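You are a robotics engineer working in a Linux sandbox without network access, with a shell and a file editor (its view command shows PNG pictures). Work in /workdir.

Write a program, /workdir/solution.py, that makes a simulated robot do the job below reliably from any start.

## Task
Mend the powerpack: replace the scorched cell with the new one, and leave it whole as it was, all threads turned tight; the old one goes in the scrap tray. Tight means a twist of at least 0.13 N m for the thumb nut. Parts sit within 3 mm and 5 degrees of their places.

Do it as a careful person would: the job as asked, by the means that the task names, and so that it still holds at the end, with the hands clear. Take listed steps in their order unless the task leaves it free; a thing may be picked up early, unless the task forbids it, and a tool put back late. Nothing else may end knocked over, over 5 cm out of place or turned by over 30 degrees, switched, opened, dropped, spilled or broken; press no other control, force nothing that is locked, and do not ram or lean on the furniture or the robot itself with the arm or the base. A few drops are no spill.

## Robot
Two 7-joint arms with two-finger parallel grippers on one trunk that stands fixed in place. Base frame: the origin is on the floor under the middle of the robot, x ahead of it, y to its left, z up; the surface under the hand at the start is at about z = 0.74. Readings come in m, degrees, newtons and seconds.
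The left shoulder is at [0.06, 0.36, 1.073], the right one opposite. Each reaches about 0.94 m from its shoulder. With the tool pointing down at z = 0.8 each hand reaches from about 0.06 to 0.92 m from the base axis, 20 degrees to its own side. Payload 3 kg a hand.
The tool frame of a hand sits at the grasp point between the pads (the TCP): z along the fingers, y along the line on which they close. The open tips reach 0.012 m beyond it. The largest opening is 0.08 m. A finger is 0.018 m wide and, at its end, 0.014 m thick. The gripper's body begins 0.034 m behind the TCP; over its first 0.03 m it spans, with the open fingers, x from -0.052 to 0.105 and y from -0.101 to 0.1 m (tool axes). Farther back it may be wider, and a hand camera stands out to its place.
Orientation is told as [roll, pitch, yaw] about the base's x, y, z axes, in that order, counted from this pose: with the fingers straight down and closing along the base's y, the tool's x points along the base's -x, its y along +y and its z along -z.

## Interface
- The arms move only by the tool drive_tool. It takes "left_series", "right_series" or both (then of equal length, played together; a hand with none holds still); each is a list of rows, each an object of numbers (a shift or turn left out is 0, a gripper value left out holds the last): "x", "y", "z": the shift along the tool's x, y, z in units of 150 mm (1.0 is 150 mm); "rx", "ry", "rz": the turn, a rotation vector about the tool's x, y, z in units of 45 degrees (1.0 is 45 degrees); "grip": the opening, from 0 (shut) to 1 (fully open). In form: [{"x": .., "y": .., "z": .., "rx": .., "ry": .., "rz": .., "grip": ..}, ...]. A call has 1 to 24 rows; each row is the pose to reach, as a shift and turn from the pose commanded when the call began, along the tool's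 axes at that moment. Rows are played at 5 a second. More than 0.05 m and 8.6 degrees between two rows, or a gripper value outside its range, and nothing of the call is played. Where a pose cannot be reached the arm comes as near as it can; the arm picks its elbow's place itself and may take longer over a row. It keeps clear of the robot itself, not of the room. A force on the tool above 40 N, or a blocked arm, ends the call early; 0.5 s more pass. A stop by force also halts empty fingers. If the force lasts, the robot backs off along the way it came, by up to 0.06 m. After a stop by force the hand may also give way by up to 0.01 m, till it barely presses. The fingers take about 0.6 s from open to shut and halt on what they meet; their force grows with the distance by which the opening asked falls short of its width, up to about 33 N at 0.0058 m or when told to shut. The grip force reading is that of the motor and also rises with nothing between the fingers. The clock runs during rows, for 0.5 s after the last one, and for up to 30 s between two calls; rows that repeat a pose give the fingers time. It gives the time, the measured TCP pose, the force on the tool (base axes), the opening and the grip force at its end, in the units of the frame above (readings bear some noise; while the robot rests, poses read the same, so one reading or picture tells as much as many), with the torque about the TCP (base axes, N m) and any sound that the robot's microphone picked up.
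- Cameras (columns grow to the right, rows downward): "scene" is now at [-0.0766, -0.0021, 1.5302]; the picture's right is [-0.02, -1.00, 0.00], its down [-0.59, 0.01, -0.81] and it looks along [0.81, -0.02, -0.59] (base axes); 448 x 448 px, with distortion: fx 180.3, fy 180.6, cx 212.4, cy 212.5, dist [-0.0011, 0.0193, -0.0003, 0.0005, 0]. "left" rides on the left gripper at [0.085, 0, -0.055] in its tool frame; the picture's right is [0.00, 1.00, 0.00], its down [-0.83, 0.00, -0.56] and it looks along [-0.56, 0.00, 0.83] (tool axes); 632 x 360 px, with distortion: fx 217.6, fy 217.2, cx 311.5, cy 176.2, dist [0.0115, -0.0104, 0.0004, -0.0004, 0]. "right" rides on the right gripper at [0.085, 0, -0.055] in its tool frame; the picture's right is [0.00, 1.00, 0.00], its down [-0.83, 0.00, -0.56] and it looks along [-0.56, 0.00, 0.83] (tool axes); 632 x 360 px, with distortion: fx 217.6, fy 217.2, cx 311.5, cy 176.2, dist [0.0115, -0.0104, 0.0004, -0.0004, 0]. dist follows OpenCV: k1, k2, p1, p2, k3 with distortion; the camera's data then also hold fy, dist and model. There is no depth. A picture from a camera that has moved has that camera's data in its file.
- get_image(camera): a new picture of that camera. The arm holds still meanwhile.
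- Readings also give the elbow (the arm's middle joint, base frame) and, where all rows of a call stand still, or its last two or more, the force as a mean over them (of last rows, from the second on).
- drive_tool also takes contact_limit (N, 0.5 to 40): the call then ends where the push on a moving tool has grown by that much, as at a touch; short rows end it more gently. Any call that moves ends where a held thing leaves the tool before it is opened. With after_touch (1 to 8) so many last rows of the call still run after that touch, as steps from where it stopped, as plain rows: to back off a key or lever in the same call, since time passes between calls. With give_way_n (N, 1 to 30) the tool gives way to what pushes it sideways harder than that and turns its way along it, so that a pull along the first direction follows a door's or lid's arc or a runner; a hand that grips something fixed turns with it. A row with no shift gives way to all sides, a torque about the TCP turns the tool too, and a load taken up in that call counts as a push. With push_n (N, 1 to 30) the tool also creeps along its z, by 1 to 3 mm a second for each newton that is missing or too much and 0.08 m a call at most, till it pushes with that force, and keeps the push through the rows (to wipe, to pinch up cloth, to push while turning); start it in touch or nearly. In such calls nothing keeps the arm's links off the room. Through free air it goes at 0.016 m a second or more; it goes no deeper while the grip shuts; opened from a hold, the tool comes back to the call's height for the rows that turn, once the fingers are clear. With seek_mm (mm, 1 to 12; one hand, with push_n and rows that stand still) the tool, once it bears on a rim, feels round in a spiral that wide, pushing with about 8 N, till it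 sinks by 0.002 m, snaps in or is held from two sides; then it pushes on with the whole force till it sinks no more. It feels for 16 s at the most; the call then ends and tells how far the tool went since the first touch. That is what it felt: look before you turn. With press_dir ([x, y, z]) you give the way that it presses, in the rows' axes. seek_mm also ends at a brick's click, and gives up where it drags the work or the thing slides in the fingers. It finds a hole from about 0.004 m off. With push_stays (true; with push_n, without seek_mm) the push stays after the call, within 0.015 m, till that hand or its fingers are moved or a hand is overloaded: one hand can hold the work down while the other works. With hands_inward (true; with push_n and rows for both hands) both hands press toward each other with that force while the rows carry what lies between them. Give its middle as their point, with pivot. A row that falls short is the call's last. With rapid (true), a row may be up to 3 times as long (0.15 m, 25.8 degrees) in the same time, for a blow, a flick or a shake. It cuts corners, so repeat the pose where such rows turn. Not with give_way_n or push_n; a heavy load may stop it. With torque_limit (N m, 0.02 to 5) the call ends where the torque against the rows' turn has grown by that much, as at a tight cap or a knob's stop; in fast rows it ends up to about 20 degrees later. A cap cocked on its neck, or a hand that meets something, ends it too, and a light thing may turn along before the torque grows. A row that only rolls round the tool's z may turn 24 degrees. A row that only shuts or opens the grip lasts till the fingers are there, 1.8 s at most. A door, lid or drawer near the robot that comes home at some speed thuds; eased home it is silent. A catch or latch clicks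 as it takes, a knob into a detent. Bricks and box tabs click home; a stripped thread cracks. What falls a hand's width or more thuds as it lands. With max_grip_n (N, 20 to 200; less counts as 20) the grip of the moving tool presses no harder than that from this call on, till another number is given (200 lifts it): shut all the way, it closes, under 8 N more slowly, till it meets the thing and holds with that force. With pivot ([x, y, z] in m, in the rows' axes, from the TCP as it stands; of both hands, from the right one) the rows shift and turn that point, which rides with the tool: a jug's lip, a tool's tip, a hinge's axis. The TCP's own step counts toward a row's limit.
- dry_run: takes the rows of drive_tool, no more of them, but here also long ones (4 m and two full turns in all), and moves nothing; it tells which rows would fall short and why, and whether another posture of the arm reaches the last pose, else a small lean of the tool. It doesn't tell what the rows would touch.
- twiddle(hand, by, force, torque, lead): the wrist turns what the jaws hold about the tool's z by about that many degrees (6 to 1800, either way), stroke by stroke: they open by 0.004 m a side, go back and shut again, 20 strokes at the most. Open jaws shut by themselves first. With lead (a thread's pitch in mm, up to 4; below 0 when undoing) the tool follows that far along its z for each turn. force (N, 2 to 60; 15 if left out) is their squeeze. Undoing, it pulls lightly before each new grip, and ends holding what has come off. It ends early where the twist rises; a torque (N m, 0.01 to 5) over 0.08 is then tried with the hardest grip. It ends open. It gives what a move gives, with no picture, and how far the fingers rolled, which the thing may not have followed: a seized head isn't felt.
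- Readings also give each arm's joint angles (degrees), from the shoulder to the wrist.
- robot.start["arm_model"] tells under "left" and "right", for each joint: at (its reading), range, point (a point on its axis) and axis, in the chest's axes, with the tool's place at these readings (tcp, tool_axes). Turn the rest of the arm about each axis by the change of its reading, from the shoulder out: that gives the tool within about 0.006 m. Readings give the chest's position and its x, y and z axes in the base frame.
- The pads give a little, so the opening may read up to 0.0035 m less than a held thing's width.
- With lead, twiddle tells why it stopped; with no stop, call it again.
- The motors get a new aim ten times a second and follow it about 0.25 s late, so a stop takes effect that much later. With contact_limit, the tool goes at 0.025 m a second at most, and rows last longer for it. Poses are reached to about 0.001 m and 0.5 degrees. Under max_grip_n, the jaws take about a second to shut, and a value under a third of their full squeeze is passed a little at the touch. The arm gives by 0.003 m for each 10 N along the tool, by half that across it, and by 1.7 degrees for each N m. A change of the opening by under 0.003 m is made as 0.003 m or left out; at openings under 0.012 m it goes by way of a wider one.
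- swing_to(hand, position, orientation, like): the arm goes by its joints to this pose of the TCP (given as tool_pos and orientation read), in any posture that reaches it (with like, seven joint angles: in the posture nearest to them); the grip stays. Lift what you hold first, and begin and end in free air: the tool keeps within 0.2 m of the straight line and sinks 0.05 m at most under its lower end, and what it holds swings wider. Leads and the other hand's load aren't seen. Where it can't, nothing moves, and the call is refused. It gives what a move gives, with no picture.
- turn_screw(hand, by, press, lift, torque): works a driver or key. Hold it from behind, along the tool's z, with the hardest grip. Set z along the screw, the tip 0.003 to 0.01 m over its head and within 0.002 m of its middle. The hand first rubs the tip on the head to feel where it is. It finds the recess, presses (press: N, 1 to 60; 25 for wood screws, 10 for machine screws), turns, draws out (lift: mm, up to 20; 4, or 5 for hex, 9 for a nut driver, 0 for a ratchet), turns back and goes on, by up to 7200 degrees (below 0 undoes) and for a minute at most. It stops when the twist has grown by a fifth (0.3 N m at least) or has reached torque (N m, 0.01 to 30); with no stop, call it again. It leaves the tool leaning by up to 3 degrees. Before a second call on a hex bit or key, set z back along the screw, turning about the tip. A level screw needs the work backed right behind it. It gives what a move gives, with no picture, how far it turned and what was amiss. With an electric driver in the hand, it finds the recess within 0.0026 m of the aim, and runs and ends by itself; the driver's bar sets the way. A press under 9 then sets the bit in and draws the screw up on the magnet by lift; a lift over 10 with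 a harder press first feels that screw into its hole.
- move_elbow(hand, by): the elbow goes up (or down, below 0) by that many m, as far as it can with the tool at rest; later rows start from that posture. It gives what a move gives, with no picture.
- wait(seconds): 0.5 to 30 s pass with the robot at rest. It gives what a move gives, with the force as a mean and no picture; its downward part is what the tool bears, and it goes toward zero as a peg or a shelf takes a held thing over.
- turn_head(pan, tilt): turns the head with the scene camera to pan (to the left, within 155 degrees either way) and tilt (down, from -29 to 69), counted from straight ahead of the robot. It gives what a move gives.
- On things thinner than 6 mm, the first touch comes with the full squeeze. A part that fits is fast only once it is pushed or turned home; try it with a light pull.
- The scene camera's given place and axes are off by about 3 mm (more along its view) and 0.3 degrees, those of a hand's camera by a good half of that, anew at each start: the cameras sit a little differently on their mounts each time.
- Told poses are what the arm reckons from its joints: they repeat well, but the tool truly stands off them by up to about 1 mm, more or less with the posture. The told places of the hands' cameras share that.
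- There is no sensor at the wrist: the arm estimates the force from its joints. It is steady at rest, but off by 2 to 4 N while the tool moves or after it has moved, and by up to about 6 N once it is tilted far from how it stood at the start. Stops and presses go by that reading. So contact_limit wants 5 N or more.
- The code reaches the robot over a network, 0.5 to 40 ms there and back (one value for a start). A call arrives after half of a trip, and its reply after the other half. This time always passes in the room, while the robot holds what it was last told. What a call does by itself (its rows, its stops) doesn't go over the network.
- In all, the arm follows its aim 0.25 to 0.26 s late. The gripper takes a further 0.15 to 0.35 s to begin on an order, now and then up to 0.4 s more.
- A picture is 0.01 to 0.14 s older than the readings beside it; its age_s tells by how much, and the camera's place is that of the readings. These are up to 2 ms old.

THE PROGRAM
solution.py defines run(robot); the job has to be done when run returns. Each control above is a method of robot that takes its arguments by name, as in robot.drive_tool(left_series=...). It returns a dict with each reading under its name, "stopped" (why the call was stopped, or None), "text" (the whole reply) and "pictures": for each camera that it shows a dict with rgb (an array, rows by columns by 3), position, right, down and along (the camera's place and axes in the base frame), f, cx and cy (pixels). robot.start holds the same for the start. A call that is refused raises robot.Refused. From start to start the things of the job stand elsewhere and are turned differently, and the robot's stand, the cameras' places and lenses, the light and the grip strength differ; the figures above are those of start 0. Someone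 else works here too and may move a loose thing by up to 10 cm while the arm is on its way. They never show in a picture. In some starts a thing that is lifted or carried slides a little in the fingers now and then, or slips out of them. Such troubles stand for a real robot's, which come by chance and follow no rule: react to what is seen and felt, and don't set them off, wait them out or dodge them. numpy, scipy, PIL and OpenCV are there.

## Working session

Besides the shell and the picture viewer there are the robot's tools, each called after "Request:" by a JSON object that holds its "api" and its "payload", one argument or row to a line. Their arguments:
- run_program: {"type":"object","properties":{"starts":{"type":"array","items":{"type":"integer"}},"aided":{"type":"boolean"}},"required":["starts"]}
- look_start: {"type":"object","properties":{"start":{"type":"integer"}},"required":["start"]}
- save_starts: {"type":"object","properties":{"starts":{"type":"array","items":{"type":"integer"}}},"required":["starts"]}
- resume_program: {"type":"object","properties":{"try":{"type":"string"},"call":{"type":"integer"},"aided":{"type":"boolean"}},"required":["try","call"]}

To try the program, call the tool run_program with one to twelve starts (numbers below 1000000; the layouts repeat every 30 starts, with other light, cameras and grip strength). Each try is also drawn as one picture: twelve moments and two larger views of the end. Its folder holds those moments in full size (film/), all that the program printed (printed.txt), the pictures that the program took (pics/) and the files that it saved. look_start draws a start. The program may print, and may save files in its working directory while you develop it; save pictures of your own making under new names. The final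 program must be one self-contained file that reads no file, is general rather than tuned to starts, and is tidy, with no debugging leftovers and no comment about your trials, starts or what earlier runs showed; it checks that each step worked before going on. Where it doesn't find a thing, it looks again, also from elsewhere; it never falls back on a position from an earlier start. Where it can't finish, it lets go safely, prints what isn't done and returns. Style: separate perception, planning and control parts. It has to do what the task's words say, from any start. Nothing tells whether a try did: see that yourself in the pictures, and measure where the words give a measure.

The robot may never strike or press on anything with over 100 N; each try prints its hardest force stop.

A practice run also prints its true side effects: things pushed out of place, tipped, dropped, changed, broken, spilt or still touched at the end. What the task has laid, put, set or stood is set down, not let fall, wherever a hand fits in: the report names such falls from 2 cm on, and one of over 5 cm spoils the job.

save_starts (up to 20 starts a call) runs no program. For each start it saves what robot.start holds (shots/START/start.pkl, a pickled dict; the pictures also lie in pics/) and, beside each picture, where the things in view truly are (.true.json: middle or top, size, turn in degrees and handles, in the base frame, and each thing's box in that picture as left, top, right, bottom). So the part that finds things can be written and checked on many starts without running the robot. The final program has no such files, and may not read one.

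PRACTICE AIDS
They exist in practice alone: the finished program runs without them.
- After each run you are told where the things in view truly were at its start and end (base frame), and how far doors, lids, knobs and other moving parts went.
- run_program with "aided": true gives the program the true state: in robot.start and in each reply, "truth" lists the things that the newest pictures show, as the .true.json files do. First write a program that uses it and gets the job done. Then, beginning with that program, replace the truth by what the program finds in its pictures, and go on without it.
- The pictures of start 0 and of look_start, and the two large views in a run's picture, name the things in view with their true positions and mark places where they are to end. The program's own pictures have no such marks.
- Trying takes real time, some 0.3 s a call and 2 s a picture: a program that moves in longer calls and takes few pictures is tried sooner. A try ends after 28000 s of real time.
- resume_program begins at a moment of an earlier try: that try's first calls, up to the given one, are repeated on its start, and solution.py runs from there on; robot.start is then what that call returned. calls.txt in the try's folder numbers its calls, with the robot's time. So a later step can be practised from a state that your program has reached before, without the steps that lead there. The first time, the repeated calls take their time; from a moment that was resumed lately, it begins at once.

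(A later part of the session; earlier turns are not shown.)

```bash
cd /workdir && cat src/20_percept.py
```

```text
# ====================================================================== perception


def ramp(values, low, high):
    return np.clip((values - low) / (high - low), 0.0, 1.0)


class View:
    """One picture of a hand camera, taken with the hand at `frame`. `mount` is the shift and the turn,
    in its own axes, by which the camera is off its told place on the hand."""

    EYE = np.array([-0.085, 0.0, 0.055])
    AXES = np.array([[0.0, 1.0, 0.0], [0.82687, 0.0, 0.56239], [0.56239, 0.0, -0.82687]])

    def __init__(self, picture, frame, mount, gap):
        self.frame, self.mount = frame.copy(), mount.copy()
        self.focal = np.array([picture["f"], picture.get("fy", picture["f"])])
        self.centre = np.array([picture["cx"], picture["cy"]]) - 0.5
        self.lens = picture.get("dist", [0.0] * 5)
        rgb = np.asarray(picture["rgb"], np.float32)
        self.clear = self._beside_fingers(rgb.shape[:2], gap)
        self._read_colours(rgb)

    def _beside_fingers(self, size, gap):
        clear = np.ones(size, np.uint8)
        inner = gap / 2 * self.focal[0] / 0.118 - 5
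        for side in (-1, 1):
            corners = np.array([(inner, 52), (inner + 58, 52), (inner + 175, 190), (inner + 20, 190), (inner, 125)])
            cv2.fillPoly(clear, [np.int32(self.centre + corners * (side, 1))], 0)
        clear[:2], clear[-14:], clear[:, :2], clear[:, -2:] = 0, 0, 0, 0
        return clear.astype(np.float32)

    def _read_colours(self, rgb):
        """Traits (for edges) and shares from 0 to 1 (for areas), with the wood as the colour standard."""
        smooth = cv2.GaussianBlur(rgb, (0, 0), 0.7)
        r, g, b = np.log(smooth + 8).transpose(2, 0, 1)
        wood = (r - g > 0.05) & (r - g < 0.4) & (g - b > 0.2) & (g - b < 0.8) & (g > np.log(70)) & (self.clear > 0)
        if wood.mean() > 0.03:
            smooth *= np.array([190.0, 156.0, 103.0], np.float32) / np.median(smooth[wood], axis=0)
        red, green, blue = smooth.transpose(2, 0, 1)
        r, g, b = np.log(smooth + 8).transpose(2, 0, 1)
        self.traits = {"dark": -red, "pale": 1.5 * blue - 0.6 * red, "green": 1.6 * (green - 0.8 * red - 0.2 * blue),
                       "red": 1.5 * (red - 1.25 * green), "grey": -150 * np.ptp([r, g, b], axis=0)}
        brightest = smooth.max(axis=2)
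        self.shares = {
            "dark": ramp(brightest, 115, 85) * ramp(r - g, 0.45, 0.3) * ramp(g - r, 0.3, 0.15),
            "pale": ramp(blue, 65, 95) * ramp(r - b, 0.38, 0.22) * ramp(np.abs(r - g), 0.25, 0.15),
            "steel": ramp(blue, 30, 45) * ramp(r - b, 0.47, 0.37) * ramp(np.abs(r - g), 0.25, 0.15),
            "hole": ramp(ndimage.grey_closing(b, 9) - b, 0.05, 0.15),
            "green": ramp(g - r, -0.04, 0.1) * ramp(g - b, 0.1, 0.22),
            "red": ramp(r - g, 0.5, 0.75) * ramp(g - b, 0.45, 0.3),
            "orange": ramp(r - g, 0.44, 0.56) * ramp(g - b, 0.24, 0.34),
            "brown": ramp(brightest, 115, 90) * ramp(r - g, 0.15, 0.28) * ramp(g - b, 0.1, 0.25),
            "wood": ramp(r - g, 0.04, 0.1) * ramp(r - g, 0.42, 0.34) * ramp(g - b, 0.16, 0.24) * ramp(g - b, 0.85, 0.75)
            * ramp(green, 50, 65),
        }
        self.shares["ground"] = np.maximum(self.shares["wood"], self.shares["red"])
        self.shares["table"] = self.shares["wood"] * ramp(green, 90, 100)

    def in_hand(self):
        """The same view, in the frame of the hand."""
        twin = copy.copy(self)
        twin.frame = at()
        return twin

    def without(self, points):
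        """The same view, less what lies within the outline of these points."""
        twin = copy.copy(self)
        twin.clear = self.clear * ~self.silhouette(points, 4)
        return twin

    def placed(self, change=0.0):
        """The camera's place and its axes (as rows), with a change of its mount."""
        mount = self.mount + change
        return to_base(self.frame, self.EYE + mount[:3] @ self.AXES), turned(*mount[3:]) @ self.AXES @ turned(*self.frame[3:]).T

    def project(self, points, change=0.0):
        eye, axes = self.placed(change)
        local = (points - eye) @ axes.T
        depth = np.maximum(local[..., 2], 1e-4)
        x, y = np.clip(local[..., 0] / depth, -1.7, 1.7), np.clip(local[..., 1] / depth, -1.1, 1.1)
        k1, k2, p1, p2, k3 = self.lens
        r2 = x * x + y * y
        radial = 1 + r2 * (k1 + r2 * (k2 + r2 * k3))
        bent = np.stack([x * radial + 2 * p1 * x * y + p2 * (r2 + 2 * x * x),
                         y * radial + p1 * (r2 + 2 * y * y) + 2 * p2 * x * y], axis=-1)
        return bent * self.focal + self.centre

    @staticmethod
    def sample(image, pixels):
        if pixels.size == 0:
            return np.zeros(pixels.shape[:-1], np.float32)
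        grid = pixels.astype(np.float32).reshape(pixels.shape[0], -1, 2)
        return cv2.remap(image, grid, None, cv2.INTER_LINEAR, borderValue=0).reshape(pixels.shape[:-1])

    def share(self, colour, points, in_view=0.45):
        """How much of a colour (or "no" colour) shows at each set of points; nan where too few are in view."""
        u, v = np.moveaxis(np.rint(self.project(points)).astype(int), -1, 0)
        pixels = np.clip(v, 0, self.clear.shape[0] - 1), np.clip(u, 0, self.clear.shape[1] - 1)
        seen = self.clear[pixels]
        share = (self.shares[colour.split()[-1]][pixels] * seen).sum(axis=-1) / np.maximum(seen.sum(axis=-1), 1)
        return np.where(seen.mean(axis=-1) > in_view, 1 - share if colour.startswith("no ") else share, np.nan)

    def silhouette(self, points, grown=0):
        """The pixels within the outline of these points, grown by so many."""
        mask = np.zeros(self.clear.shape, np.uint8)
        cv2.fillConvexPoly(mask, cv2.convexHull(np.int32(np.rint(self.project(points) * 8))), 1, shift=3)
        return cv2.dilate(mask, cv2.getStructuringElement(cv2.MORPH_ELLIPSE, (2 * grown + 1,) * 2)) > 0

    def halo(self, points):
        """How much bare ground shows just outside the outline of these points."""
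        around = self.silhouette(points, 5) & ~self.silhouette(points, 2) & (self.clear > 0)
        return float(self.shares["ground"][around].mean()) if around.any() else 0.0


class Edges:
    """The outline of a shape in one view, and where the picture shows it within `reach` pixels."""

    FAINT, STRONG = 3.0, 12.0

    def __init__(self, view, shape, pose, change, reach):
        self.view = view
        eye = view.placed(change)[0]
        own_eye = to_own(pose, eye)
        found = []
        for solid in (solid for solid in shape if solid.trait):
            points, along, outward = solid.outline(own_eye)
            seen = np.ones(len(points), bool)
            for other in (other for other in shape if other is not solid and other.high > other.low):
                seen &= ~other.hides(own_eye, points, 0.0008 if solid.high <= other.low + 1e-6 or other.trait is None else -0.0003)
            pixels, ahead, beside = (view.project(to_base(pose, points + 1e-4 * way), change) for way in (0, along, outward))
            normal = unit((ahead - pixels)[:, ::-1] * (1, -1))
            normal *= np.sign((normal * (beside - pixels)).sum(axis=1))[:, None]
            seen &= view.sample(view.clear, pixels) > 0.99
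            length = np.linalg.norm(ahead - pixels, axis=1) * Solid.SPACING / 1e-4
            offset, strength = self._search(view.traits[solid.trait], pixels[seen], normal[seen], reach)
            found.append((points[seen], pixels[seen], normal[seen], offset, strength, np.clip(length[seen] / 2, 0.1, 1.0)))
        self.points, self.pixels, self.normal, self.offset, self.strength, self.size = map(np.concatenate, zip(*found))

    def _search(self, trait, pixels, normal, reach):
        steps = np.arange(-reach - 1.5, reach + 1.6, 0.5)
        line = pixels[:, None] + steps[:, None] * normal[:, None]
        aside = normal[:, None, ::-1] * (1, -1)
        inside = self.view.sample(self.view.clear, line) > 0.99
        profile = sum(self.view.sample(trait, line + shift * aside) for shift in (-1, 0, 1)) / 3
        fall = (profile[:, :-4] - profile[:, 4:]) / 2 * (inside[:, :-4] & inside[:, 4:])
        steps = steps[2:-2]
        peak = (fall[:, 1:-1] >= fall[:, :-2]) & (fall[:, 1:-1] > fall[:, 2:])
        merit = np.sqrt(np.maximum(fall[:, 1:-1], 0)) * peak * (1 - 0.5 * (steps[1:-1] / reach) ** 2)
        best, rows = merit.argmax(axis=1) + 1, np.arange(len(pixels))
        before, top, after = (fall[rows, best + shift] for shift in (-1, 0, 1))
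        offset = steps[best] + 0.25 * (before - after) / np.minimum(before - 2 * top + after, -1e-6)
        return np.clip(offset, -reach, reach), ramp(top, self.FAINT, self.STRONG) * (merit[rows, best - 1] > 0)

    def misfit(self, pose, change):
        moved = self.view.project(to_base(pose, self.points), change) - self.pixels
        return (moved * self.normal).sum(axis=1) - self.offset


class Fit:
    """The pose at which a shape's outline lies on the edges of the views.

    `free` tells how far each part of the pose may be from the guess, `mount_free` the same for the
    camera's mount. `support` is the share of the outline that the pictures bear out."""

    FLAT = (0.02, 0.02, 0, 0, 0, 20)
    ROUND = (0.02, 0.02, 0, 0, 0, 0)
    NUDGE = np.array([1e-4] * 3 + [0.02] * 3 + [1e-4] * 3 + [0.02] * 3)

    def __init__(self, views, shape, guess, free=FLAT, mount_free=(0,) * 6, reaches=(9, 6, 4, 3, 2)):
        start = np.concatenate([guess, np.zeros(6)])
        spread = np.concatenate([free, mount_free]).astype(float)
        state, used = start.copy(), np.flatnonzero(spread)
        for reach in (*reaches, None):
            edges = [Edges(view, shape, state[:6], state[6:], reach or 2) for view in views]
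            strength, size = (np.concatenate([getattr(e, name) for e in edges]) for name in ("strength", "size"))

            def misfit(values):
                return np.concatenate([e.misfit(values[:6], values[6:]) for e in edges])

            error = misfit(state)
            if reach is None or not len(error) or not len(used):
                continue
            slopes = np.stack([(misfit(state + self.NUDGE * np.eye(12)[k]) - error) / self.NUDGE[k] for k in used], axis=1)
            slopes, off, step = slopes * spread[used], (state - start)[used] / spread[used], np.zeros(len(used))
            for width in reach * np.array([2.0, 1.2, 0.8, 0.6, 0.6]):
                weight = strength * size * np.clip(1 - ((error + slopes @ step) / width) ** 2, 0, 1) ** 2
                weighted = slopes.T * weight
                step = -np.linalg.solve(weighted @ slopes + np.eye(len(used)), weighted @ error + off)
            state[used] += step * spread[used]
        self.pose, self.mount_change, self.edges = state[:6], state[6:], edges
        self.seen = float(size.sum())
        self.support = float((size * np.sqrt(strength) * (np.abs(error) < 1.2)).sum() / max(self.seen, 8.0))


def marked_poses(view, thing, places, count=4):
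    """The best few poses over these places of the table at which the view shows the thing's marks."""
    marks, best = thing.marks, []
    colour, least, points = marks[0]
    anchor = np.array([0.0, 0.0, points[:, 2].mean()])
    for height, pitch in thing.rests:
        level = height + (turned(0.0, pitch, 0.0) @ anchor)[2]
        anchors = np.column_stack([places, np.full(len(places), level)])
        anchors = anchors[view.share(colour, anchors[:, None] + points[::3] * 0.3 - anchor * 0.3) >= least / 2]
        period, found, kept = 360 if pitch else thing.period, [], []
        for yaw in np.arange(0, period, 7.5) if period else [0.0]:
            axes = turned(0.0, pitch, yaw)
            origins, score = anchors - axes @ anchor, np.zeros(len(anchors))
            for mark_colour, mark_least, mark_points in marks:
                share = view.share(mark_colour, origins[:, None] + mark_points @ axes.T)
                origins, score = origins[share >= mark_least], (score + share)[share >= mark_least]
            found += [(score[k], at(*origins[k], 0.0, pitch, yaw)) for k in np.argsort(-score)[:60]]
        for _, pose in sorted(found, key=lambda entry: -entry[0]):
            if len(kept) < count and all(apart(pose, other) > 0.009 for other in kept):
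                kept.append(pose)
        best += kept
    return best


def recognise(view, thing, guess, reaches=(9, 6, 4, 3, 2)):
    """How surely the view shows the thing near the guessed pose (0: not at all), and its pose there."""
    fit = Fit([view], thing.shape, guess, Fit.FLAT if thing.period or guess[4] else Fit.ROUND, reaches=reaches)
    short = (any(view.share(colour, to_base(fit.pose, points)) < least for colour, least, points in thing.marks)
             or not all(view.share(colour, to_base(fit.pose, points), 0.8) >= least for colour, least, points in thing.details))
    halo = view.halo(to_base(fit.pose, thing.hull))
    return (0.0 if short or fit.seen < 8 or halo < 0.3 else fit.support * np.sqrt(halo)), fit.pose


def detect(view, thing, places):
    """The surest sight of the thing over these places, as `recognise` gives it."""
    sights = [recognise(view, state, guess, (6, 4, 3, 2)) for state in thing.states() for guess in marked_poses(view, state, places)]
    return max(sights, key=lambda sight: sight[0] * (0.85 if sight[1][4] else 1.0), default=(0.0, None))


def read_pack(view, pack):
    """The pack as the view shows it at its pose, with what is on it."""
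    seen = max(pack.states(), key=lambda state: recognise(view, state, pack.pose, (3, 2))[0])
    if seen.lid:
        rises = {end: read_nut(view, pack.pose, end) for end in ENDS}
        seen.nuts = {end: rise for end, rise in rises.items() if rise is not None}
    elif not seen.frame:
        seen.cells = read_sockets(view, pack.pose)
    seen.pose = Fit([view], seen.shape, pack.pose, reaches=(3, 2)).pose
    return seen


def read_nut(view, pack_pose, end):
    """How high the nut at this end stands above its seat; None if there is none."""
    seat = compose(pack_pose, at(end * STUD_X, 0.0, NUT_SEAT))
    fit = Fit([view], nut_shape(trait="pale"), seat + at(z=0.003), (0.0004, 0.0004, 0.01, 0, 0, 0), reaches=(6, 4, 3, 2))
    there = fit.support > 0.4 and view.share("pale", to_base(fit.pose, ring(0.0068, NUT_HEIGHT))) > 0.5
    return fit.pose[2] - seat[2] if there else None


def read_sockets(view, pack_pose):
    """For each socket that holds a cell, whether that is scorched."""
    cells = {}
    for socket, x in enumerate(SOCKET_X):
        core = to_base(pack_pose, lattice([x - 0.003, x, x + 0.003], [0.0], np.linspace(0.026, 0.04, 6)))
        top = to_base(pack_pose, ring(0.006, SOCKET_FLOOR + CELL_TOP, x))
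        if view.share("green", core) > 0.3 and view.share("pale", top) > 0.4:
            cells[socket] = False
        elif view.share("brown", core) > 0.35:
            cells[socket] = True
    return cells


def frame_shows(view, pack_pose):
    """Whether a low view from the side shows the frame under the lid."""
    side = np.sign(to_own(pack_pose, view.placed()[0])[1]) * Frame.width / 2
    bands = [lattice(np.linspace(-0.06, 0.06, 25), [side], [FRAME_SEAT + z]) for z in (0.0, 0.0015, 0.003, 0.0045)]
    return np.nanmax(view.share("orange", to_base(pack_pose, np.array(bands)))) > 0.3


def lettered_way(view, lid_pose):
    """The lid's pose, turned so that the lettering is on the side of its +x."""
    ways = [lid_pose, compose(lid_pose, at(yaw=180))]
    return max(ways, key=lambda pose: view.sample(view.traits["pale"], view.project(to_base(pose, Lid.LETTERING))).mean())


def read_hold(view, thing, hold):
    """The pose of a held thing in the frame of the hand: the former one, unless it has clearly slid."""
    firm = (0.0003, 0.0005, 0.0002, 0, 0, 0)
    free = (0.004, 0.0005, 0.003, 0.5, 5, 2) if thing.period else (0.0003, 0.0005, 0.004, 0, 0, 0)
    stayed = Fit([view.in_hand()], thing.shape, hold, firm, reaches=(2,))
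    slid = Fit([view.in_hand()], thing.shape, hold, free, reaches=(16, 11, 7, 4, 3, 2))
    moved = np.abs(to_base(slid.pose, thing.hull) - to_base(hold, thing.hull)).max()
    return slid.pose if moved > 0.0015 and slid.support > max(stayed.support + 0.15, 0.45) else hold
```

```bash
cd /workdir && cat src/30_plan.py src/40_control.py
```

```text
# ======================================================================== planning

SHOULDERS = {"right": (0.06, -0.36), "left": (0.06, 0.36)}
WRISTS = {"right": 90.0, "left": -90.0}
REACH, WRIST_RANGE = 0.77, 135.0
RESTS = {"right": at(0.35, -0.50, 1.10), "left": at(0.35, 0.58, 1.10)}
VIEWPOINTS = ([at(x, y, 1.06) for x, y in ((0.40, -0.10), (0.40, 0.20), (0.56, 0.20), (0.56, -0.10))]
              + [at(x, y, 1.06, yaw=180) for x, y in ((0.58, -0.10), (0.58, 0.15), (0.42, 0.20), (0.42, -0.10))]
              + [at(0.55, 0.20, 1.06, yaw=90), at(0.68, 0.0, 1.06, yaw=90), at(0.50, -0.30, 1.06)])
CLEAR_HEIGHT = TABLE + 0.125
FULL_OPENING, FINGER_ROOM = 0.08, 0.017
LEAN = 20.0


def reaches(side, place):
    return apart(place, SHOULDERS[side]) <= REACH


def turns_to(side, yaw):
    """Whether the wrist can take this yaw."""
    return abs(nearest_turn(yaw - WRISTS[side], 0, 360)) <= WRIST_RANGE


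def can_take(side, pose):
    """Whether the arm can take this pose close over the table. A flat hand has to point toward the arm's shoulder."""
    wrist = to_base(pose, [0.0, 0.0, 0.2])
    inward = apart(pose, SHOULDERS[side]) - apart(wrist, SHOULDERS[side])
    return reaches(side, pose) and reaches(side, wrist) and turns_to(side, pose[5]) and (pose[4] < 2.5 * LEAN or inward < -0.06)


def yaws_near(side, wanted):
    """Yaws that the wrist can take, the nearest to the wanted one first."""
    return sorted(WRISTS[side] + np.arange(-WRIST_RANGE, WRIST_RANGE + 1, 15.0), key=lambda yaw: abs(yaw - wanted))


def hand_points(opening):
    """Points on the hand, in its own frame: the fingers, the body, the camera with its mount, and the wrist."""
    parts = [lattice([-0.009, 0.009], [side * (opening / 2 + out) for side in ENDS for out in (0.0, thickness)], [z])
             for z, thickness in ((-0.012, 0.014), (0.008, 0.02), (0.028, 0.028))]
    across = np.linspace(-0.104, 0.104, 22)
    parts += [lattice([-0.026, -0.009, 0.009, 0.026], across, [0.03]), lattice([-0.033, 0.033], across, np.linspace(0.045, 0.125, 7)),
              lattice(np.linspace(-0.105, 0.052, 17), [-0.022, -0.007, 0.007, 0.022], [0.034, 0.057, 0.08])]
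    return np.concatenate(parts + [ring(0.05, 0.12), ring(0.06, 0.16), ring(0.065, 0.2)])


def hand_over(thing, pose, yaw):
    """The hand's pose at which it holds the upright thing."""
    return at(pose[0], pose[1], pose[2] + thing.hold_at, yaw=yaw)


def leaning(pose, pitch):
    """The hand's pose, leaning so that the ends of the pads stay where they are and clear of the table."""
    tilted = at(*pose[:3], pitch=pitch, yaw=pose[5])
    return tilted + at(*0.005 * turned(*tilted[3:])[:2, 2], 0.002 * bool(pitch))


def standing_up(thing, pose):
    """The hand's pose at which it holds a fallen thing so that it can stand it up."""
    return leaning(at(*to_base(pose, [0.0, 0.0, thing.waist])[:2], pose[2] + Thing.hold_at - thing.width / 2, yaw=pose[5]), -LEAN)


def grips(thing, side, seat):
    """The poses at which a hand can pick the thing up, in groups, the best first: straight over it, or,
    if it has fallen over, leaning so that it can be stood up."""
    pose, groups = thing.pose, []
    if pose[4]:
        groups.append([standing_up(thing, pose)])
        spots = [at(*to_base(pose, [0.0, 0.0, thing.hull[:, 2].max() / 2])) + at(z=Thing.hold_at - thing.width / 2)]
        turns = [pose[5] + np.array(yaws) for yaws in ([0, 180, 90, 270], [25, -25, 155, 205])]
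    else:
        spots = [at(*to_base(pose, [x, 0.0, thing.hold_at])) for x in ((0.0, 0.03, -0.03, 0.055, -0.055) if thing.period else (0.0,))]
        turns = [pose[5] - seat[5] + np.array([0, 180]) if thing.period else yaws_near(side, WRISTS[side])]
    groups += [[leaning(spot + at(yaw=yaw), pitch) for yaw in yaws] for yaws in turns for pitch in (0, LEAN, -LEAN, 2 * LEAN) for spot in spots]
    return [[grip for grip in group if can_take(side, grip)] for group in groups]


def attitudes(thing, hand, turn):
    """The ways to set the held thing down, the best first, as poses over the origin."""
    if thing.period:
        return [at(z=TABLE, yaw=hand.aim[5] + hand.hold[5] + yaw) for yaw in (0, -90, 90)[turn:]]
    upright = np.allclose(hand.hold[[3, 5]], 0, atol=5) and hand.hold[4] > -95 + LEAN
    rest = at(z=TABLE) if upright else at(z=TABLE + thing.width / 2, pitch=-90)
    return [rest + at(yaw=yaw) for yaw in (90, 45, 0, 135, 180, -45, -90, -135)]


def span(thing, hold):
    """The size of a thing between the fingers at this hold."""
    return np.ptp(to_base(hold, thing.hull)[:, 1])


def opening_for(thing, hold):
    return min(span(thing, hold) + FINGER_ROOM, FULL_OPENING)


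class Table:
    """A map of the table: where it was seen bare, and how high it is built up elsewhere."""

    STEP = 0.004
    XS, YS = np.arange(0.16, 0.96, STEP), np.arange(-0.6, 0.7, STEP)
    POINTS = lattice(XS, YS, [TABLE])
    MARGINS = (0.05, 0.028)

    def __init__(self, things):
        self.things = things
        self.bare = np.zeros((len(self.XS), len(self.YS)), bool)

    def note(self, view):
        self.bare |= (view.share("table", self.POINTS[:, None]) > 0.7).reshape(self.bare.shape)

    def still_free(self, view, thing, pose):
        """Whether the view shows the table bare where the thing is to lie; what is not, is noted."""
        room = ndimage.distance_transform_edt(~self._footprint(to_base(pose, thing.hull))) * self.STEP < 0.012
        taken = room & (view.share("wood", self.POINTS[:, None]) < 0.3).reshape(self.bare.shape)
        if taken.sum() < 6:
            return True
        self.bare &= ~taken
        return False

    def _cells(self, points):
        cells = np.rint((points[:, :2] - self.POINTS[0, :2]) / self.STEP)
        return np.clip(cells, 0, np.array(self.bare.shape) - 1).astype(np.int32)

    def _footprint(self, points):
        return cv2.fillConvexPoly(np.zeros(self.bare.shape, np.uint8), cv2.convexHull(self._cells(points)[:, ::-1].copy()), 1) > 0

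    def _known(self, without=()):
        heights = np.zeros(self.bare.shape)
        for thing in (thing for thing in self.things if thing.pose is not None and thing not in without):
            for hull in (to_base(thing.pose, points) for points in thing.relief):
                heights = np.maximum(heights, self._footprint(hull) * (hull[:, 2].max() - TABLE))
        return ndimage.maximum_filter(heights, 3)

    def heights(self, without=()):
        """How high things stand. What is neither bare nor known counts as the higher the broader it is."""
        strange = ~self.bare & ~ndimage.binary_dilation(self._known() > 0, iterations=2)
        strange[:np.argmax(self.bare.sum(axis=1) > 50)] = False
        guessed = np.minimum(0.015 + 1.4 * self.STEP * ndimage.distance_transform_edt(strange), 0.28) * strange
        return np.maximum(self._known(without), guessed)

    def _depth(self, heights, points):
        return max(0.0, float((heights[tuple(self._cells(points).T)] + TABLE - points[:, 2]).max()))

    def overlap(self, heights, hand_pose, opening):
        """How deep the hand would reach into what stands on the table."""
        return self._depth(heights, to_base(hand_pose, hand_points(opening)))

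    def freest(self, hand_poses, opening, without=()):
        """The first of these poses among those that leave the hand the most room."""
        heights = self.heights(without)
        return min(hand_poses, key=lambda pose: round(self.overlap(heights, pose, opening), 3))

    def grip(self, thing, sides, seat):
        """The side and the pose of the hand that gets at the thing best; None if no hand does."""
        heights = self.heights((thing,))
        maps = [ndimage.maximum_filter(heights, size) for size in (7, 3, 1)]
        for allowed, side in product((0.002, 0.009), sides):
            for group in grips(thing, side, seat):
                for built_up, pose in product(maps, group):
                    if self.overlap(built_up, pose, opening_for(thing, relative(pose, thing.pose))) < allowed:
                        return side, pose
        return None, None

    def vantage(self, thing, side, wanted):
        """The pose nearest to the wanted one at which the hand is free and its camera has the thing in sight."""
        heights, top = self.heights((thing,)), to_base(thing.pose, thing.hull)

        def hindrance(pose):
            rays = top + np.linspace(0.1, 1.0, 19)[:, None, None] * (to_base(pose, View.EYE) - top)
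            return round(self.overlap(heights, pose - at(z=0.01), FULL_OPENING), 3), round(self._depth(heights, rays.reshape(-1, 3)), 2)

        yaws = [wanted[5]] + yaws_near(side, nearest_turn(wanted[5], WRISTS[side], 360))
        return min((at(*wanted[:2], wanted[2] + up, yaw=yaw) for up in (0.0, 0.04, 0.08) for yaw in yaws if turns_to(side, yaw)), key=hindrance)

    def places(self, view, thing, near=None, radius=0.16):
        """The places at which to look for the thing: not where the view shows one that may be taken for it."""
        points = self.POINTS if near is None else self.POINTS[apart(self.POINTS, near) < radius]
        for other in (other for other in self.things if other is not thing and other.pose is not None and not other.lost):
            if not thing.period and (not other.period or isinstance(other, Pack)):
                view = view.without(to_base(other.pose, other.hull))
        return points[~np.isnan(view.share("wood", points[:, None] + (0, 0, 0.015))), :2]

    def parking(self, thing, near, attitudes, side, placing):
        """A free place for the thing that this arm and the right one reach; `placing` gives the hand's pose for it."""
        heights = self.heights((thing,))
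        room = self.STEP * ndimage.distance_transform_edt(self.bare & (heights == 0))
        outline = np.concatenate([thing.hull, border(*np.ptp(thing.hull[:, :2], axis=0), 0.0)]) if thing.period else thing.hull
        for margin in self.MARGINS:
            points = self.POINTS[(room.ravel() > margin + thing.width / 2) & (self.POINTS[:, 0] > 0.33)][::3]
            points = points[reaches("right", points) & reaches(side, points)]
            for point, attitude in product(points[np.argsort(apart(points, near))], attitudes):
                pose = attitude + at(*point[:2])
                if room[tuple(self._cells(to_base(pose, outline)).T)].min() > margin and can_take(side, placing(pose)):
                    hand_poses = [placing(pose)] + ([standing_up(thing, pose)] if pose[4] else [])
                    if can_take("right" if pose[4] else side, hand_poses[-1]) and all(
                            self.overlap(heights, hand_pose, thing.width + 2 * FINGER_ROOM) < 0.002 for hand_pose in hand_poses):
                        return pose
        return None


# ========================================================================= control


class Mishap(Exception):
    """A step went wrong in a way that another try may mend."""


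class Hand:
    """One arm. `pose` is where it reads to be and `aim` where it is reckoned to be commanded.
    `held` is the thing in its fingers and `hold` that thing's pose in the frame of the hand."""

    TO_TOOL = np.array([-1.0, 1.0, -1.0])
    ROWS, SHIFT_UNIT, TURN_UNIT = 22, 0.15, 45.0
    TOUCH = 6.0

    def __init__(self, robot, side):
        self.robot, self.side = robot, side
        self.mount, self.held, self.hold = np.zeros(6), None, None
        self._read(robot.start)
        self.aim = self.pose.copy()

    def _read(self, reply):
        self.pose = at(*reply[self.side + "_tool_pos"], *reply[self.side + "_orientation"])
        self.gap, self.rolled = reply[self.side + "_finger_gap"], reply.get("fingers rolled", 0.0)
        way = self.pose[:2] - SHOULDERS[self.side]
        wound = np.degrees(np.arctan2(way[1], way[0])) - np.sign(WRISTS[self.side]) * reply[self.side + "_joint angles"][6]
        self.pose[5] = nearest_turn(self.pose[5], wound, 360)

    def _call(self, control, end=None, **arguments):
        """Runs a control of the robot that should lead to the pose `end`; gives the reason if it stopped."""
        try:
            reply = control(**arguments)
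        except self.robot.Refused as refusal:
            raise Mishap(f"the robot refused a move ({refusal})") from refusal
        self._read(reply)
        self.aim = self.pose.copy() if reply["stopped"] or end is None else end.copy()
        return reply["stopped"]

    def _drive(self, poses, opening=None, **options):
        grip = {} if opening is None else {"grip": float(min(opening / FULL_OPENING, 1.0))}
        rows = {self.side + "_series": [dict(self._row(pose), **grip) for pose in poses]}
        return self._call(self.robot.drive_tool, poses[-1], **rows, **options)

    def _row(self, pose):
        shift = to_own(self.aim, pose[:3]) * self.TO_TOOL / self.SHIFT_UNIT
        turn = Rotation.from_matrix(turned(*self.aim[3:]).T @ turned(*pose[3:])).as_rotvec(degrees=True)
        return dict(zip(("x", "y", "z", "rx", "ry", "rz"), map(float, (*shift, *(turn * self.TO_TOOL / self.TURN_UNIT)))))

    def _line(self, end, step, opening=None, **options):
        way = end - self.aim
        count = int(np.ceil(max(np.linalg.norm(way[:3]) / step, np.linalg.norm(way[3:]) / 7.5, 1e-6)))
        poses = [self.aim + way * k / count for k in range(1, count + 1)] + [end]
        for first in range(0, len(poses), self.ROWS):
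            stopped = self._drive(poses[first:first + self.ROWS], opening, **options)
            if stopped:
                self.check_fingers()
                return stopped
        return None

    def move(self, pose, opening=None, step=None):
        """Goes straight through free air."""
        stopped = self._line(pose, step or (0.025 if self.held else 0.04), opening)
        if stopped or np.linalg.norm(self.pose[:3] - pose[:3]) > 0.006:
            self.aim = self.pose.copy()
            raise Mishap(f"the {self.side} hand did not get to its place ({stopped or 'out of reach'})")
        self.aim += 0.3 * (self.pose - self.aim)

    def move_level(self, height, step=None):
        """Goes straight up or down to this height."""
        self.move(at(*self.aim[:2], height, *self.aim[3:]), step=step)

    def lowest(self, pose):
        """How far the hand and what it holds reach below the TCP."""
        points = hand_points(self.gap)
        if self.held:
            points = np.concatenate([points, to_base(self.hold, self.held.hull)])
        return pose[2] - to_base(pose, points)[:, 2].min()

    def rise(self, height=0.0):
        height = max(height, CLEAR_HEIGHT + self.lowest(self.aim))
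        if self.aim[2] < height - 0.002:
            self.move_level(height)

    def travel(self, pose, opening=None):
        """Goes up, across and down; a short way it goes straight."""
        pose = at(*pose[:5], nearest_turn(pose[5], WRISTS[self.side], 360))
        if apart(pose, self.aim) > 0.012 or np.abs(pose[3:] - self.aim[3:]).max() > 8:
            height = max(pose[2], CLEAR_HEIGHT + self.lowest(pose))
            self.rise(height)
            self.move(at(*pose[:2], max(height, self.aim[2]), *pose[3:]), opening)
            if pose[2] > self.aim[2] - 0.001:
                return
        self.move(pose, opening)

    def settle(self, pose):
        """Goes to the pose and makes up for what the arm falls short by."""
        for _ in range(3):
            self.travel(pose)
            if np.linalg.norm(self.pose[:3] - pose[:3]) < 0.0004:
                break
            self.aim[:3] = self.pose[:3]

    def lower(self, height, step=0.002):
        """Goes straight down to the height or till it touches; gives the height of a touch, else None."""
        for _ in range(4):
            before = self.pose[2]
            if not self._line(at(*self.aim[:2], height, *self.aim[3:]), step, contact_limit=self.TOUCH):
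                return None
            if before - self.pose[2] < 0.0015:
                break
        return self.pose[2]

    def set_opening(self, opening):
        self._drive([self.aim], opening)

    def holds(self):
        return abs(self.gap - span(self.held, at(*self.hold[:5], nearest_turn(0.0, self.hold[5], 90)))) < 0.0045

    def check_fingers(self):
        """Gives up the held thing as lost if the fingers have shut past it."""
        if self.held and not self.holds():
            thing = self.held
            thing.pose, thing.lost = at(*self.pose[:2], TABLE, yaw=self.pose[5] + self.hold[5]), True
            self.release()
            raise Mishap(f"the {thing.name} has left the fingers")

    def pinch(self, width):
        """Shuts the fingers on a part of the pack that is this wide."""
        self.set_opening(0.0)
        if abs(self.gap - width) > 0.003:
            raise Mishap("the fingers did not get hold of the pack")

    def take(self, thing, pose):
        """Shuts the fingers on the thing, which is at this pose and lines up with them."""
        self.set_opening(0.0)
        if thing.period or pose[4]:
            pose = at(*pose[:5], nearest_turn(self.pose[5], pose[5], 90))
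        else:
            pose = at(*pose[:5], self.pose[5])
        self.held, self.hold = thing, relative(at(*self.pose[:3], 0.0, *self.pose[4:]), pose)
        self.hold[1] -= to_base(self.hold, thing.hull)[:, 1].mean()
        if not self.holds():
            self.release()
            raise Mishap(f"the fingers did not get the {thing.name}")
        thing.pose = None

    def release(self):
        self.set_opening(opening_for(self.held, self.hold))
        self.held = self.hold = None

    def placing(self, pose):
        """The hand's pose that puts the held thing at this pose."""
        return compose(pose, relative(self.hold, at()))

    def twiddle(self, angle, torque):
        """Turns the nut between the fingers by the angle at most (below 0: undoes it); gives why it stopped."""
        lead = float(np.sign(angle)) * THREAD_PITCH * 1000
        return self._call(self.robot.twiddle, hand=self.side, by=angle, force=30, torque=torque, lead=lead) or ""

    def look(self):
        picture = self.robot.get_image(camera=self.side)["pictures"][self.side]
        return View(picture, self.pose, self.mount, self.gap)
```

```bash
cd /workdir && cat src/50_job.py
```

```text
# ========================================================================= the job


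class Unfinished(Exception):
    """The job cannot go on."""


class Job:
    TRIES = 6
    SURE = 0.4
    SNUG, TIGHTENING, PROOF = 0.12, 0.19, 0.16
    ALL_THE_WAY, SLACK = 3600, 0.0006
    FEELING = np.concatenate([np.zeros((1, 3)), ring(0.0015, 0.0, count=6), ring(0.003, 0.0, count=8)])

    def __init__(self, robot):
        self.right, self.left = Hand(robot, "right"), Hand(robot, "left")
        self.hand = self.right
        self.pack, self.tray = Pack("powerpack"), Tray("scrap tray")
        self.lid, self.frame = Lid("lid"), Frame("frame")
        self.new, self.old = Cell("new cell"), Cell("scorched cell", scorched=True)
        self.nuts = {end: Nut("thumb nut") for end in ENDS}
        self.table = Table([self.pack, self.tray, self.lid, self.frame, self.new, self.old, *self.nuts.values()])
        self.home, self.lid_seat, self.frame_seat = None, at(z=LID_SEAT), at(z=FRAME_SEAT)
        self.surveyed = self.scrapped = self.swapped = self.checked = False
        self.screwed, self.tight = set(), set()

    # ---- the steps in their order

    def to_do(self):
        """The steps that are left, as (what is to be done, how it is done), from what was last seen."""
        pack, nut = self.pack, dict(zip(ENDS, ("the first thumb nut", "the second thumb nut")))
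        opening = not self.swapped or (pack.lid and not pack.frame)
        cocked = [end for end in self.screwed if pack.nuts[end] > 0.003]
        askew = apart(studs(pack.pose), studs(self.home)).max() if self.screwed else 0.0
        steps = [
            *[(f"take {nut[end]} off", partial(self.remove_nut, end), end in (pack.nuts if opening else cocked)) for end in ENDS],
            ("take the lid off", self.remove_lid, opening and pack.lid),
            ("take the frame off", self.remove_frame, opening and pack.frame),
            ("put the scorched cell in the tray", self.scrap_old, not self.scrapped),
            ("put the new cell in", self.insert_new, not self.swapped),
            ("put the frame back", self.replace_frame, opening or not pack.frame),
            ("put the lid back", self.replace_lid, opening or not pack.lid),
            *[(f"screw {nut[end]} on", partial(self.replace_nut, end), end not in self.screwed) for end in ENDS],
            ("set the pack straight", self.straighten, len(self.screwed) == 2 and askew > (0.003 if len(self.tight) == 2 else 0.015)),
            *[(f"tighten {nut[end]}", partial(self.tighten_nut, end), end not in self.tight) for end in ENDS],
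            ("see that the scorched cell is still in the tray", self.check_tray, not self.checked),
        ]
        return [(what, step) for what, step, needed in steps if needed]

    def work(self):
        """Looks, does the next step, and so on till none is left."""
        tries = Counter()
        while True:
            what = "see how the work stands"
            try:
                self.let_go()
                self.take_stock()
                if not self.to_do():
                    return
                what, step = self.to_do()[0]
                if tries[what] < self.TRIES:
                    step()
            except Mishap as mishap:
                print(f"While trying to {what}: {mishap}.")
            tries[what] += 1
            if tries[what] > self.TRIES:
                raise Unfinished(f"too many tries to {what}")

    def leave(self):
        """Sets down what is still held and takes the hands clear of the work."""
        for _ in range(3):
            try:
                self.let_go()
                self.right.travel(RESTS["right"])
                return
            except (Mishap, Unfinished) as trouble:
                print(f"While clearing the hands: {trouble}.")

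    def remove_nut(self, end):
        hand = self.hand
        self.screwed.discard(end)
        self.tight.clear()
        self.reach_nut(end)
        if "come off" not in self.turn_nut(end, -self.ALL_THE_WAY, self.TIGHTENING + 0.02):
            raise Mishap("the nut does not come off")
        hand.take(self.nuts[end], hand.pose - at(z=Nut.hold_at))
        self.lift(0.012)
        self.park()

    def remove_lid(self):
        self.take_off(self.lid, self.lid_seat)
        self.park()

    def remove_frame(self):
        self.take_off(self.frame, self.frame_seat)
        self.park()

    def scrap_old(self):
        scorched = [socket for socket, scorched in self.pack.cells.items() if scorched]
        if len(scorched) == 1 and self.old.pose is None:
            self.take_off(self.old, at(SOCKET_X[scorched[0]], 0.0, SOCKET_FLOOR))
        elif self.old.pose is not None and not scorched:
            if self.old_in_tray():
                self.scrapped = True
                return
            self.pick(self.old)
        else:
            raise Mishap("the scorched cell cannot be told from the others")
        self.close_in(self.tray, lambda: at(*self.tray.pose[:2], 0.95, yaw=self.hand.aim[5]))
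        floor = self.tray.pose + at(z=TRAY_FLOOR)
        hand_poses = [hand_over(self.old, floor, yaw) for yaw in yaws_near(self.hand.side, self.hand.aim[5])]
        self.set_down(at(*floor[:3], yaw=self.table.freest(hand_poses, self.old.width + FINGER_ROOM, (self.tray,))[5]))
        self.scrapped = self.old_in_tray()

    def old_in_tray(self):
        self.close_in(self.old, lambda: at(*self.old.pose[:2], 0.91, yaw=self.hand.aim[5]))
        self.close_in(self.tray, lambda: at(*self.tray.pose[:2], 0.91, yaw=self.hand.aim[5]))
        return self.tray.contains(self.old, self.old.pose)

    def check_tray(self):
        self.scrapped = self.checked = self.old_in_tray()

    def insert_new(self):
        empty = [x for socket, x in enumerate(SOCKET_X) if socket not in self.pack.cells]
        if len(empty) != 1:
            raise Mishap("the empty socket cannot be told from the others")
        self.pick(self.new)
        self.seat(at(empty[0], 0.0, SOCKET_FLOOR), HOLDER_TOP + 0.006, 0.008)

    def replace_frame(self):
        if self.frame.pose is not None:
            self.pick(self.frame, self.frame_seat)
            self.seat(self.frame_seat, STUD_TOP, 0.003)
            return
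        under = self.pick(self.lid, self.lid_seat) - at(z=FRAME_HEIGHT)
        sureness, pose = recognise(self.look_beside(under), self.frame, under)
        if sureness >= self.SURE:
            self.frame.pose = pose
        else:
            self.seat_lid()

    def replace_lid(self):
        self.pick(self.lid, self.lid_seat)
        self.seat_lid()

    def seat_lid(self):
        self.seat(self.lid_seat, STUD_TOP + (0.0 if self.pack.frame else FRAME_HEIGHT), 0.003)
        self.pack.frame = frame_shows(self.look_from(compose(self.pack.pose, at(0.0, 0.12, 0.14, yaw=-90))), self.pack.pose)

    def replace_nut(self, end):
        """The lid rocks on the cells, so the first nut stays just short of it till the second is on."""
        if end in self.pack.nuts:
            self.reach_nut(end)
        else:
            self.pick(self.nuts[end])
            self.seat(at(end * STUD_X, 0.0, NUT_SEAT + THREAD_LENGTH), STUD_TOP, 0.002)
            self.hand.move_level(TABLE + NUT_SEAT + THREAD_LENGTH + Nut.hold_at)
        if -end in self.screwed:
            self.snug_nut(end)
        else:
            rise = min(self.pack.nuts.get(end, THREAD_LENGTH), THREAD_LENGTH)
            self.turn_nut(end, 360 * max(rise - self.SLACK, 0.0) / THREAD_PITCH, self.SNUG)
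        self.screwed.add(end)

    def snug_nut(self, end):
        if "torque" not in self.turn_nut(end, self.ALL_THE_WAY, self.SNUG):
            raise Mishap("the nut does not come down on the lid")

    def tighten_nut(self, end):
        """Tightening one nut also draws the other tight, so the last one is tried before it is turned."""
        self.reach_nut(end)
        if not self.tight:
            self.snug_nut(end)
            self.hand.twiddle(65, self.TIGHTENING)
        for _ in range(3):
            if "torque" in self.hand.twiddle(10, self.PROOF):
                self.tight.add(end)
                return
            self.hand.twiddle(20, self.TIGHTENING)
        raise Mishap("the nut still turns")

    def straighten(self):
        """Lifts the closed pack a little by its lid and sets it where it stood before the nuts were turned."""
        hand, grip = self.hand, at(z=LID_SEAT + Lid.hold_at)
        self.reach(compose(self.pack.pose, grip), Lid.width + FINGER_ROOM)
        try:
            hand.pinch(Lid.width)
            self.lift(0.005)
            hand.move(compose(self.home, grip) + at(z=0.005), step=0.005)
        finally:
            hand.lower(TABLE + grip[2] - 0.002)
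            hand.set_opening(Lid.width + FINGER_ROOM)

    # ---- looking

    def take_stock(self):
        """Looks what is on the pack, and finds what has left it and is not known to be elsewhere."""
        if not self.surveyed:
            self.survey()
        self.inspect()
        pack = self.pack
        self.screwed &= set(pack.nuts)
        self.tight &= self.screwed
        if not pack.lid and not pack.frame:
            self.swapped = len(pack.cells) == len(SOCKET_X) and not any(pack.cells.values())
        self.account_for(self.lid, pack.lid)
        self.account_for(self.frame, pack.frame or pack.lid or self.lid.pose[2] > TABLE + FRAME_HEIGHT / 2)
        self.account_for(self.old, any(pack.cells.values()) or (not self.swapped and (pack.lid or pack.frame)))
        self.account_for(self.new, self.swapped)
        self.account_for(self.tray, False)
        for end in ENDS:
            self.account_for(self.nuts[end], end in pack.nuts)

    def account_for(self, thing, stowed):
        """Looks for the thing unless it is stowed on the pack or under the lid, or its place is known."""
        if stowed:
            thing.pose, thing.lost = None, False
        elif thing.pose is None or thing.lost:
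            self.search(thing)

    def survey(self):
        self.left.travel(RESTS["left"])
        views = [self.look_from(viewpoint) for viewpoint in VIEWPOINTS[:4]]
        for thing in (self.pack, self.tray, self.new):
            sureness, pose = max((detect(view, thing, self.table.places(view, thing)) for view in views), key=lambda sight: sight[0])
            thing.pose = pose if sureness >= self.SURE else None
        if self.pack.pose is None:
            self.search(self.pack)
        self.pack.pose[5] = nearest_turn(self.pack.pose[5], 90, 180)
        self.inspect()
        self.calibrate()
        self.surveyed = True

    def calibrate(self):
        """Finds how the camera sits on the hand, from views of the pack from three sides."""
        views = [self.look_from(compose(self.pack.pose, pose)) for pose in (
            at(0.0, 0.02, 0.23, yaw=90), at(0.0, 0.045, 0.16, yaw=90), at(0.01, 0.0, 0.185), at(0.0, -0.045, 0.16, yaw=-90))]
        fit = Fit(views, self.pack.shape, self.pack.pose, mount_free=(0.002,) * 3 + (0.2,) * 3)
        if fit.support < 0.6:
            raise Mishap("the views of the pack do not agree")
        self.pack.pose = self.home = fit.pose
        self.hand.mount += fit.mount_change
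        if self.pack.lid:
            self.lid_seat = relative(fit.pose, lettered_way(views[-1], compose(fit.pose, at(z=LID_SEAT))))

    def inspect(self):
        """Looks where the pack is and what is on it. Turning a nut leaves that nut nearly in its place;
        if both have left theirs, someone has moved the pack, and it is at home where it now stands."""
        former = [pose for pose in (self.pack.pose, self.home) if pose is not None]
        view = self.close_in(self.pack, lambda: compose(self.pack.pose, at(0.0, -0.01, 0.18, yaw=-90)))
        vars(self.pack).update(vars(read_pack(view, self.pack)))
        if self.home is None or min(apart(studs(self.pack.pose), studs(pose)).min() for pose in former) > 0.015:
            self.home = self.pack.pose

    def look(self):
        hand, view = self.hand, self.hand.look()
        if hand.held:
            view = view.without(to_base(hand.pose, to_base(hand.hold, hand.held.hull)))
        self.table.note(view)
        return view

    def look_from(self, pose):
        self.hand.travel(pose, None if self.hand.held else FULL_OPENING)
        return self.look()

    def look_beside(self, pose):
        """Looks down past the held thing at this place."""
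        yaw = pose[5] if turns_to(self.hand.side, pose[5]) else pose[5] + 180
        aside = 0.13 if self.hand.held.period else 0.09
        sides = [compose(at(*pose[:2], TABLE, yaw=yaw), at(0.0, aside * side, 0.15 + self.hand.lowest(at()))) for side in ENDS]
        return self.look_from(min(sides, key=lambda side: apart(side, SHOULDERS[self.hand.side])))

    def sight(self, thing, view, near=None):
        """Takes the thing's pose from the view; tells whether that shows it."""
        sights = (detect(view, thing, self.table.places(view, thing, near, radius)) for radius in (0.03, 0.16)[near is None:])
        pose = next((pose for sureness, pose in sights if sureness >= self.SURE), None)
        if pose is None:
            return False
        if not thing.period and self.tray.pose is not None and self.tray.contains(thing, pose):
            pose = recognise(view, thing, pose + at(z=TRAY_FLOOR))[1]
        if thing.period and thing.pose is not None:
            pose[5] = nearest_turn(pose[5], thing.pose[5], thing.period)
        thing.pose, thing.lost = pose, False
        return True

    def search(self, thing):
        """Looks for the thing from one viewpoint after the other, the nearest to its last place first."""
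        last = self.pack.pose if thing.pose is None else thing.pose
        for viewpoint in VIEWPOINTS if last is None else sorted(VIEWPOINTS, key=lambda pose: apart(to_base(pose, [0.03, 0.0, 0.0]), last)):
            if self.sight(thing, self.look_from(viewpoint)):
                return
        raise Unfinished(f"the {thing.name} is not to be seen")

    def close_in(self, thing, viewpoint):
        """Looks at the thing from the viewpoint for its pose, till it is seen where it was expected;
        from higher up if it does not show from there although it has not moved."""
        higher = 0.0
        for _ in range(5):
            expected, view = thing.pose, self.look_from(viewpoint() + at(z=higher))
            if self.sight(thing, view, expected):
                if apart(thing.pose, expected) < 0.012 and thing.pose[4] == expected[4]:
                    return view
            elif self.hand is self.right:
                self.search(thing)
                higher += 0.025 * (apart(thing.pose, expected) < 0.012)
            else:
                break
        thing.lost = True
        raise Mishap(f"the {thing.name} is not seen in one place")

    def check_hold(self):
        """Looks how the held thing sits in the fingers."""
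        hand = self.hand
        hand.check_fingers()
        if np.abs(hand.hold[3:5]).max() < LEAN / 2:
            hand.hold = read_hold(hand.look(), hand.held, hand.hold)

    # ---- handling

    def reach(self, hand_pose, opening):
        """Brings the open fingers down to this pose."""
        self.hand.travel(hand_pose + at(z=0.035), opening)
        self.hand.settle(hand_pose + at(z=0.02))
        if (self.hand.lower(hand_pose[2], 0.004) or 0.0) > hand_pose[2] + 0.002:
            raise Mishap("the fingers met something on the way down")

    def lift(self, height):
        self.hand.move_level(self.hand.aim[2] + height, 0.006)

    def take_off(self, thing, seat):
        """Lifts the thing from its seat on the pack."""
        pose = compose(self.pack.pose, seat)
        self.reach(hand_over(thing, pose, self.pack.pose[5]), thing.width + FINGER_ROOM)
        self.hand.take(thing, pose)
        self.lift(0.04)

    def pick(self, thing, seat=None):
        """Picks the thing up with the right hand straight over it, and gives the pose that it had. Where that
        cannot be done, one of the hands first brings it to a free place, and stands it up or turns it round."""
        for _ in range(5):
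            side = self.table.grip(thing, SHOULDERS, seat)[0] or self.make_room(thing, seat)
            if side == "left":
                self.right.travel(RESTS["right"])
                self.hand = self.left
            pose, hold = self.pick_up(thing, seat), self.hand.hold
            wrong_way = thing.period and abs(nearest_turn(hold[5] - seat[5], 0, 360)) > 90
            if self.hand is self.right and abs(hold[0]) < 0.01 and abs(hold[4]) < LEAN / 2 and not wrong_way:
                return pose
            self.park(turn=wrong_way)
            self.let_go()
        raise Mishap(f"the {thing.name} does not come to lie as it is needed")

    def make_room(self, thing, seat):
        """Looks closer at a thing that no hand gets at, and gives the side of the hand that then does.
        If there is still none, the nearest loose thing is taken out of the way."""
        if reaches("right", thing.pose):
            self.close_in(thing, lambda: at(*thing.pose[:2], 0.92, yaw=90))
        side = self.table.grip(thing, SHOULDERS, seat)[0]
        if side:
            return side
        loose = [other for other in (self.lid, self.frame, *self.nuts.values())
                 if other is not thing and other.pose is not None and self.table.grip(other, ("right",), at())[0]]
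        if loose:
            other = min(loose, key=lambda other: apart(other.pose, thing.pose) - other.hull[:, 0].max() / 2)
            away = thing.pose[:2] + 0.2 * unit(self.pick_up(other, at())[:2] - thing.pose[:2])
            self.park(near=away)
        thing.lost = True
        raise Mishap(f"the {thing.name} is boxed in")

    def pick_up(self, thing, seat):
        hand = self.hand

        def grip():
            _, pose = self.table.grip(thing, (hand.side,), seat)
            if pose is None:
                raise Mishap(f"the {hand.side} hand cannot get at the {thing.name}")
            return pose

        view = self.close_in(thing, lambda: self.table.vantage(thing, hand.side, grip() + at(z=0.09 if thing.period else 0.06)))
        if thing is self.lid:
            thing.pose = lettered_way(view, thing.pose)
        pose, hand_pose = thing.pose, grip()
        self.reach(hand_pose, opening_for(thing, relative(hand_pose, pose)))
        hand.take(thing, pose)
        self.lift(0.012)
        return pose

    def park(self, turn=False, near=None):
        """Sets the held thing down on a free place, by the pack if no other is named, and upright if
        the hand can lean that far; with `turn`, a quarter turn further."""
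        hand, thing = self.hand, self.hand.held
        near = self.pack.pose - at(x=0.14) if near is None else near
        for _ in range(4):
            place = self.table.parking(thing, near, attitudes(thing, hand, turn), hand.side, hand.placing)
            if place is None:
                break
            if self.table.still_free(self.look_beside(place), thing, place):
                self.set_down(place)
                return self.close_in(thing, lambda: self.table.vantage(thing, hand.side, at(*thing.pose[:2], 0.85, yaw=hand.aim[5])
                                                                       + at(z=0.0 if thing.pose[4] else thing.hold_at - 0.02)))
        raise Unfinished(f"there is no free place for the {thing.name}")

    def set_down(self, pose):
        hand, thing = self.hand, self.hand.held
        hand.travel(hand.placing(pose) + at(z=0.04))
        self.check_hold()
        hand_pose = hand.placing(pose)
        hand.travel(hand_pose + at(z=0.02))
        over = (hand.lower(hand_pose[2] - 0.008) or hand_pose[2]) - hand_pose[2]
        on_frame = thing is self.lid and abs(over - FRAME_HEIGHT) < 0.003
        if over > 0.014:
            raise Mishap(f"something is in the way of the {thing.name}")
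        hand.release()
        thing.pose = pose + at(z=FRAME_HEIGHT * on_frame)
        self.lift(0.03)

    def seat(self, place, entry, tolerance):
        """Puts the held thing into its place on the pack; it begins to go in at the height `entry`."""
        hand, thing, pack = self.hand, self.hand.held, self.pack
        sureness, pose = recognise(self.look_beside(pack.pose), pack, pack.pose, (4, 3, 2))
        if sureness < self.SURE or apart(pose, pack.pose) > 0.003:
            raise Mishap("the pack is no longer where it was")
        hand.travel(hand.placing(compose(pack.pose, place)) + at(z=CLEAR_HEIGHT - TABLE - place[2]))
        for offset in self.FEELING:
            self.check_hold()
            hand_pose = hand.placing(compose(pack.pose, place + at(*offset)))
            hand.settle(hand_pose + at(z=entry + 0.004 - place[2]))
            touch = hand.lower(hand_pose[2] - 0.007)
            if touch is not None and touch < hand_pose[2] + tolerance:
                hand.release()
                return
            hand.move_level(hand_pose[2] + entry + 0.004 - place[2], 0.006)
        raise Mishap(f"the {thing.name} does not go into its place")

    def reach_nut(self, end):
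        rise = self.pack.nuts[end] if self.pack.nuts[end] > 0.002 else 0.0
        seat = compose(self.pack.pose, at(end * STUD_X, 0.0, NUT_SEAT + min(rise, THREAD_LENGTH)))
        self.reach(hand_over(Nut, seat, 90), Nut.width + 0.01)

    def turn_nut(self, end, angle, torque):
        """Turns the nut between the fingers by the angle at most; gives the reason if that stopped.
        After each round the nut is drawn back to where it was at first, since turning drags the pack."""
        hand, stopped = self.hand, ""
        anchor = to_base(self.home, [end * STUD_X, 0.0, 0.0])
        for _ in range(5):
            if stopped or abs(angle) < 45 or hand.pose[2] < TABLE + NUT_SEAT + Nut.hold_at - 0.003:
                break
            stopped = hand.twiddle(float(np.clip(angle, -1080, 1080)), torque)
            angle -= hand.rolled
            if "come off" not in stopped and 0.0015 < apart(hand.pose, anchor) < 0.04:
                hand.pinch(Nut.width)
                hand.move(at(*anchor[:2], hand.aim[2], yaw=hand.aim[5]), step=0.002)
        return stopped

    def let_go(self):
        """Sets down what the hand still holds and leaves it open and clear."""
        hand = self.hand
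        hand.check_fingers()
        if hand.held:
            self.park()
        elif hand.gap < 0.028:
            hand.set_opening(0.032)
        hand.rise()
        if hand is self.left:
            hand.travel(RESTS["left"])
            self.hand = self.right


def run(robot):
    job = Job(robot)
    try:
        job.work()
    except Unfinished as reason:
        print(f"Stopped: {reason}.")
    job.leave()
    undone = [what for what, _ in job.to_do()]
    print("Not done: " + "; ".join(undone) + "." if undone else "The powerpack is mended.")
```

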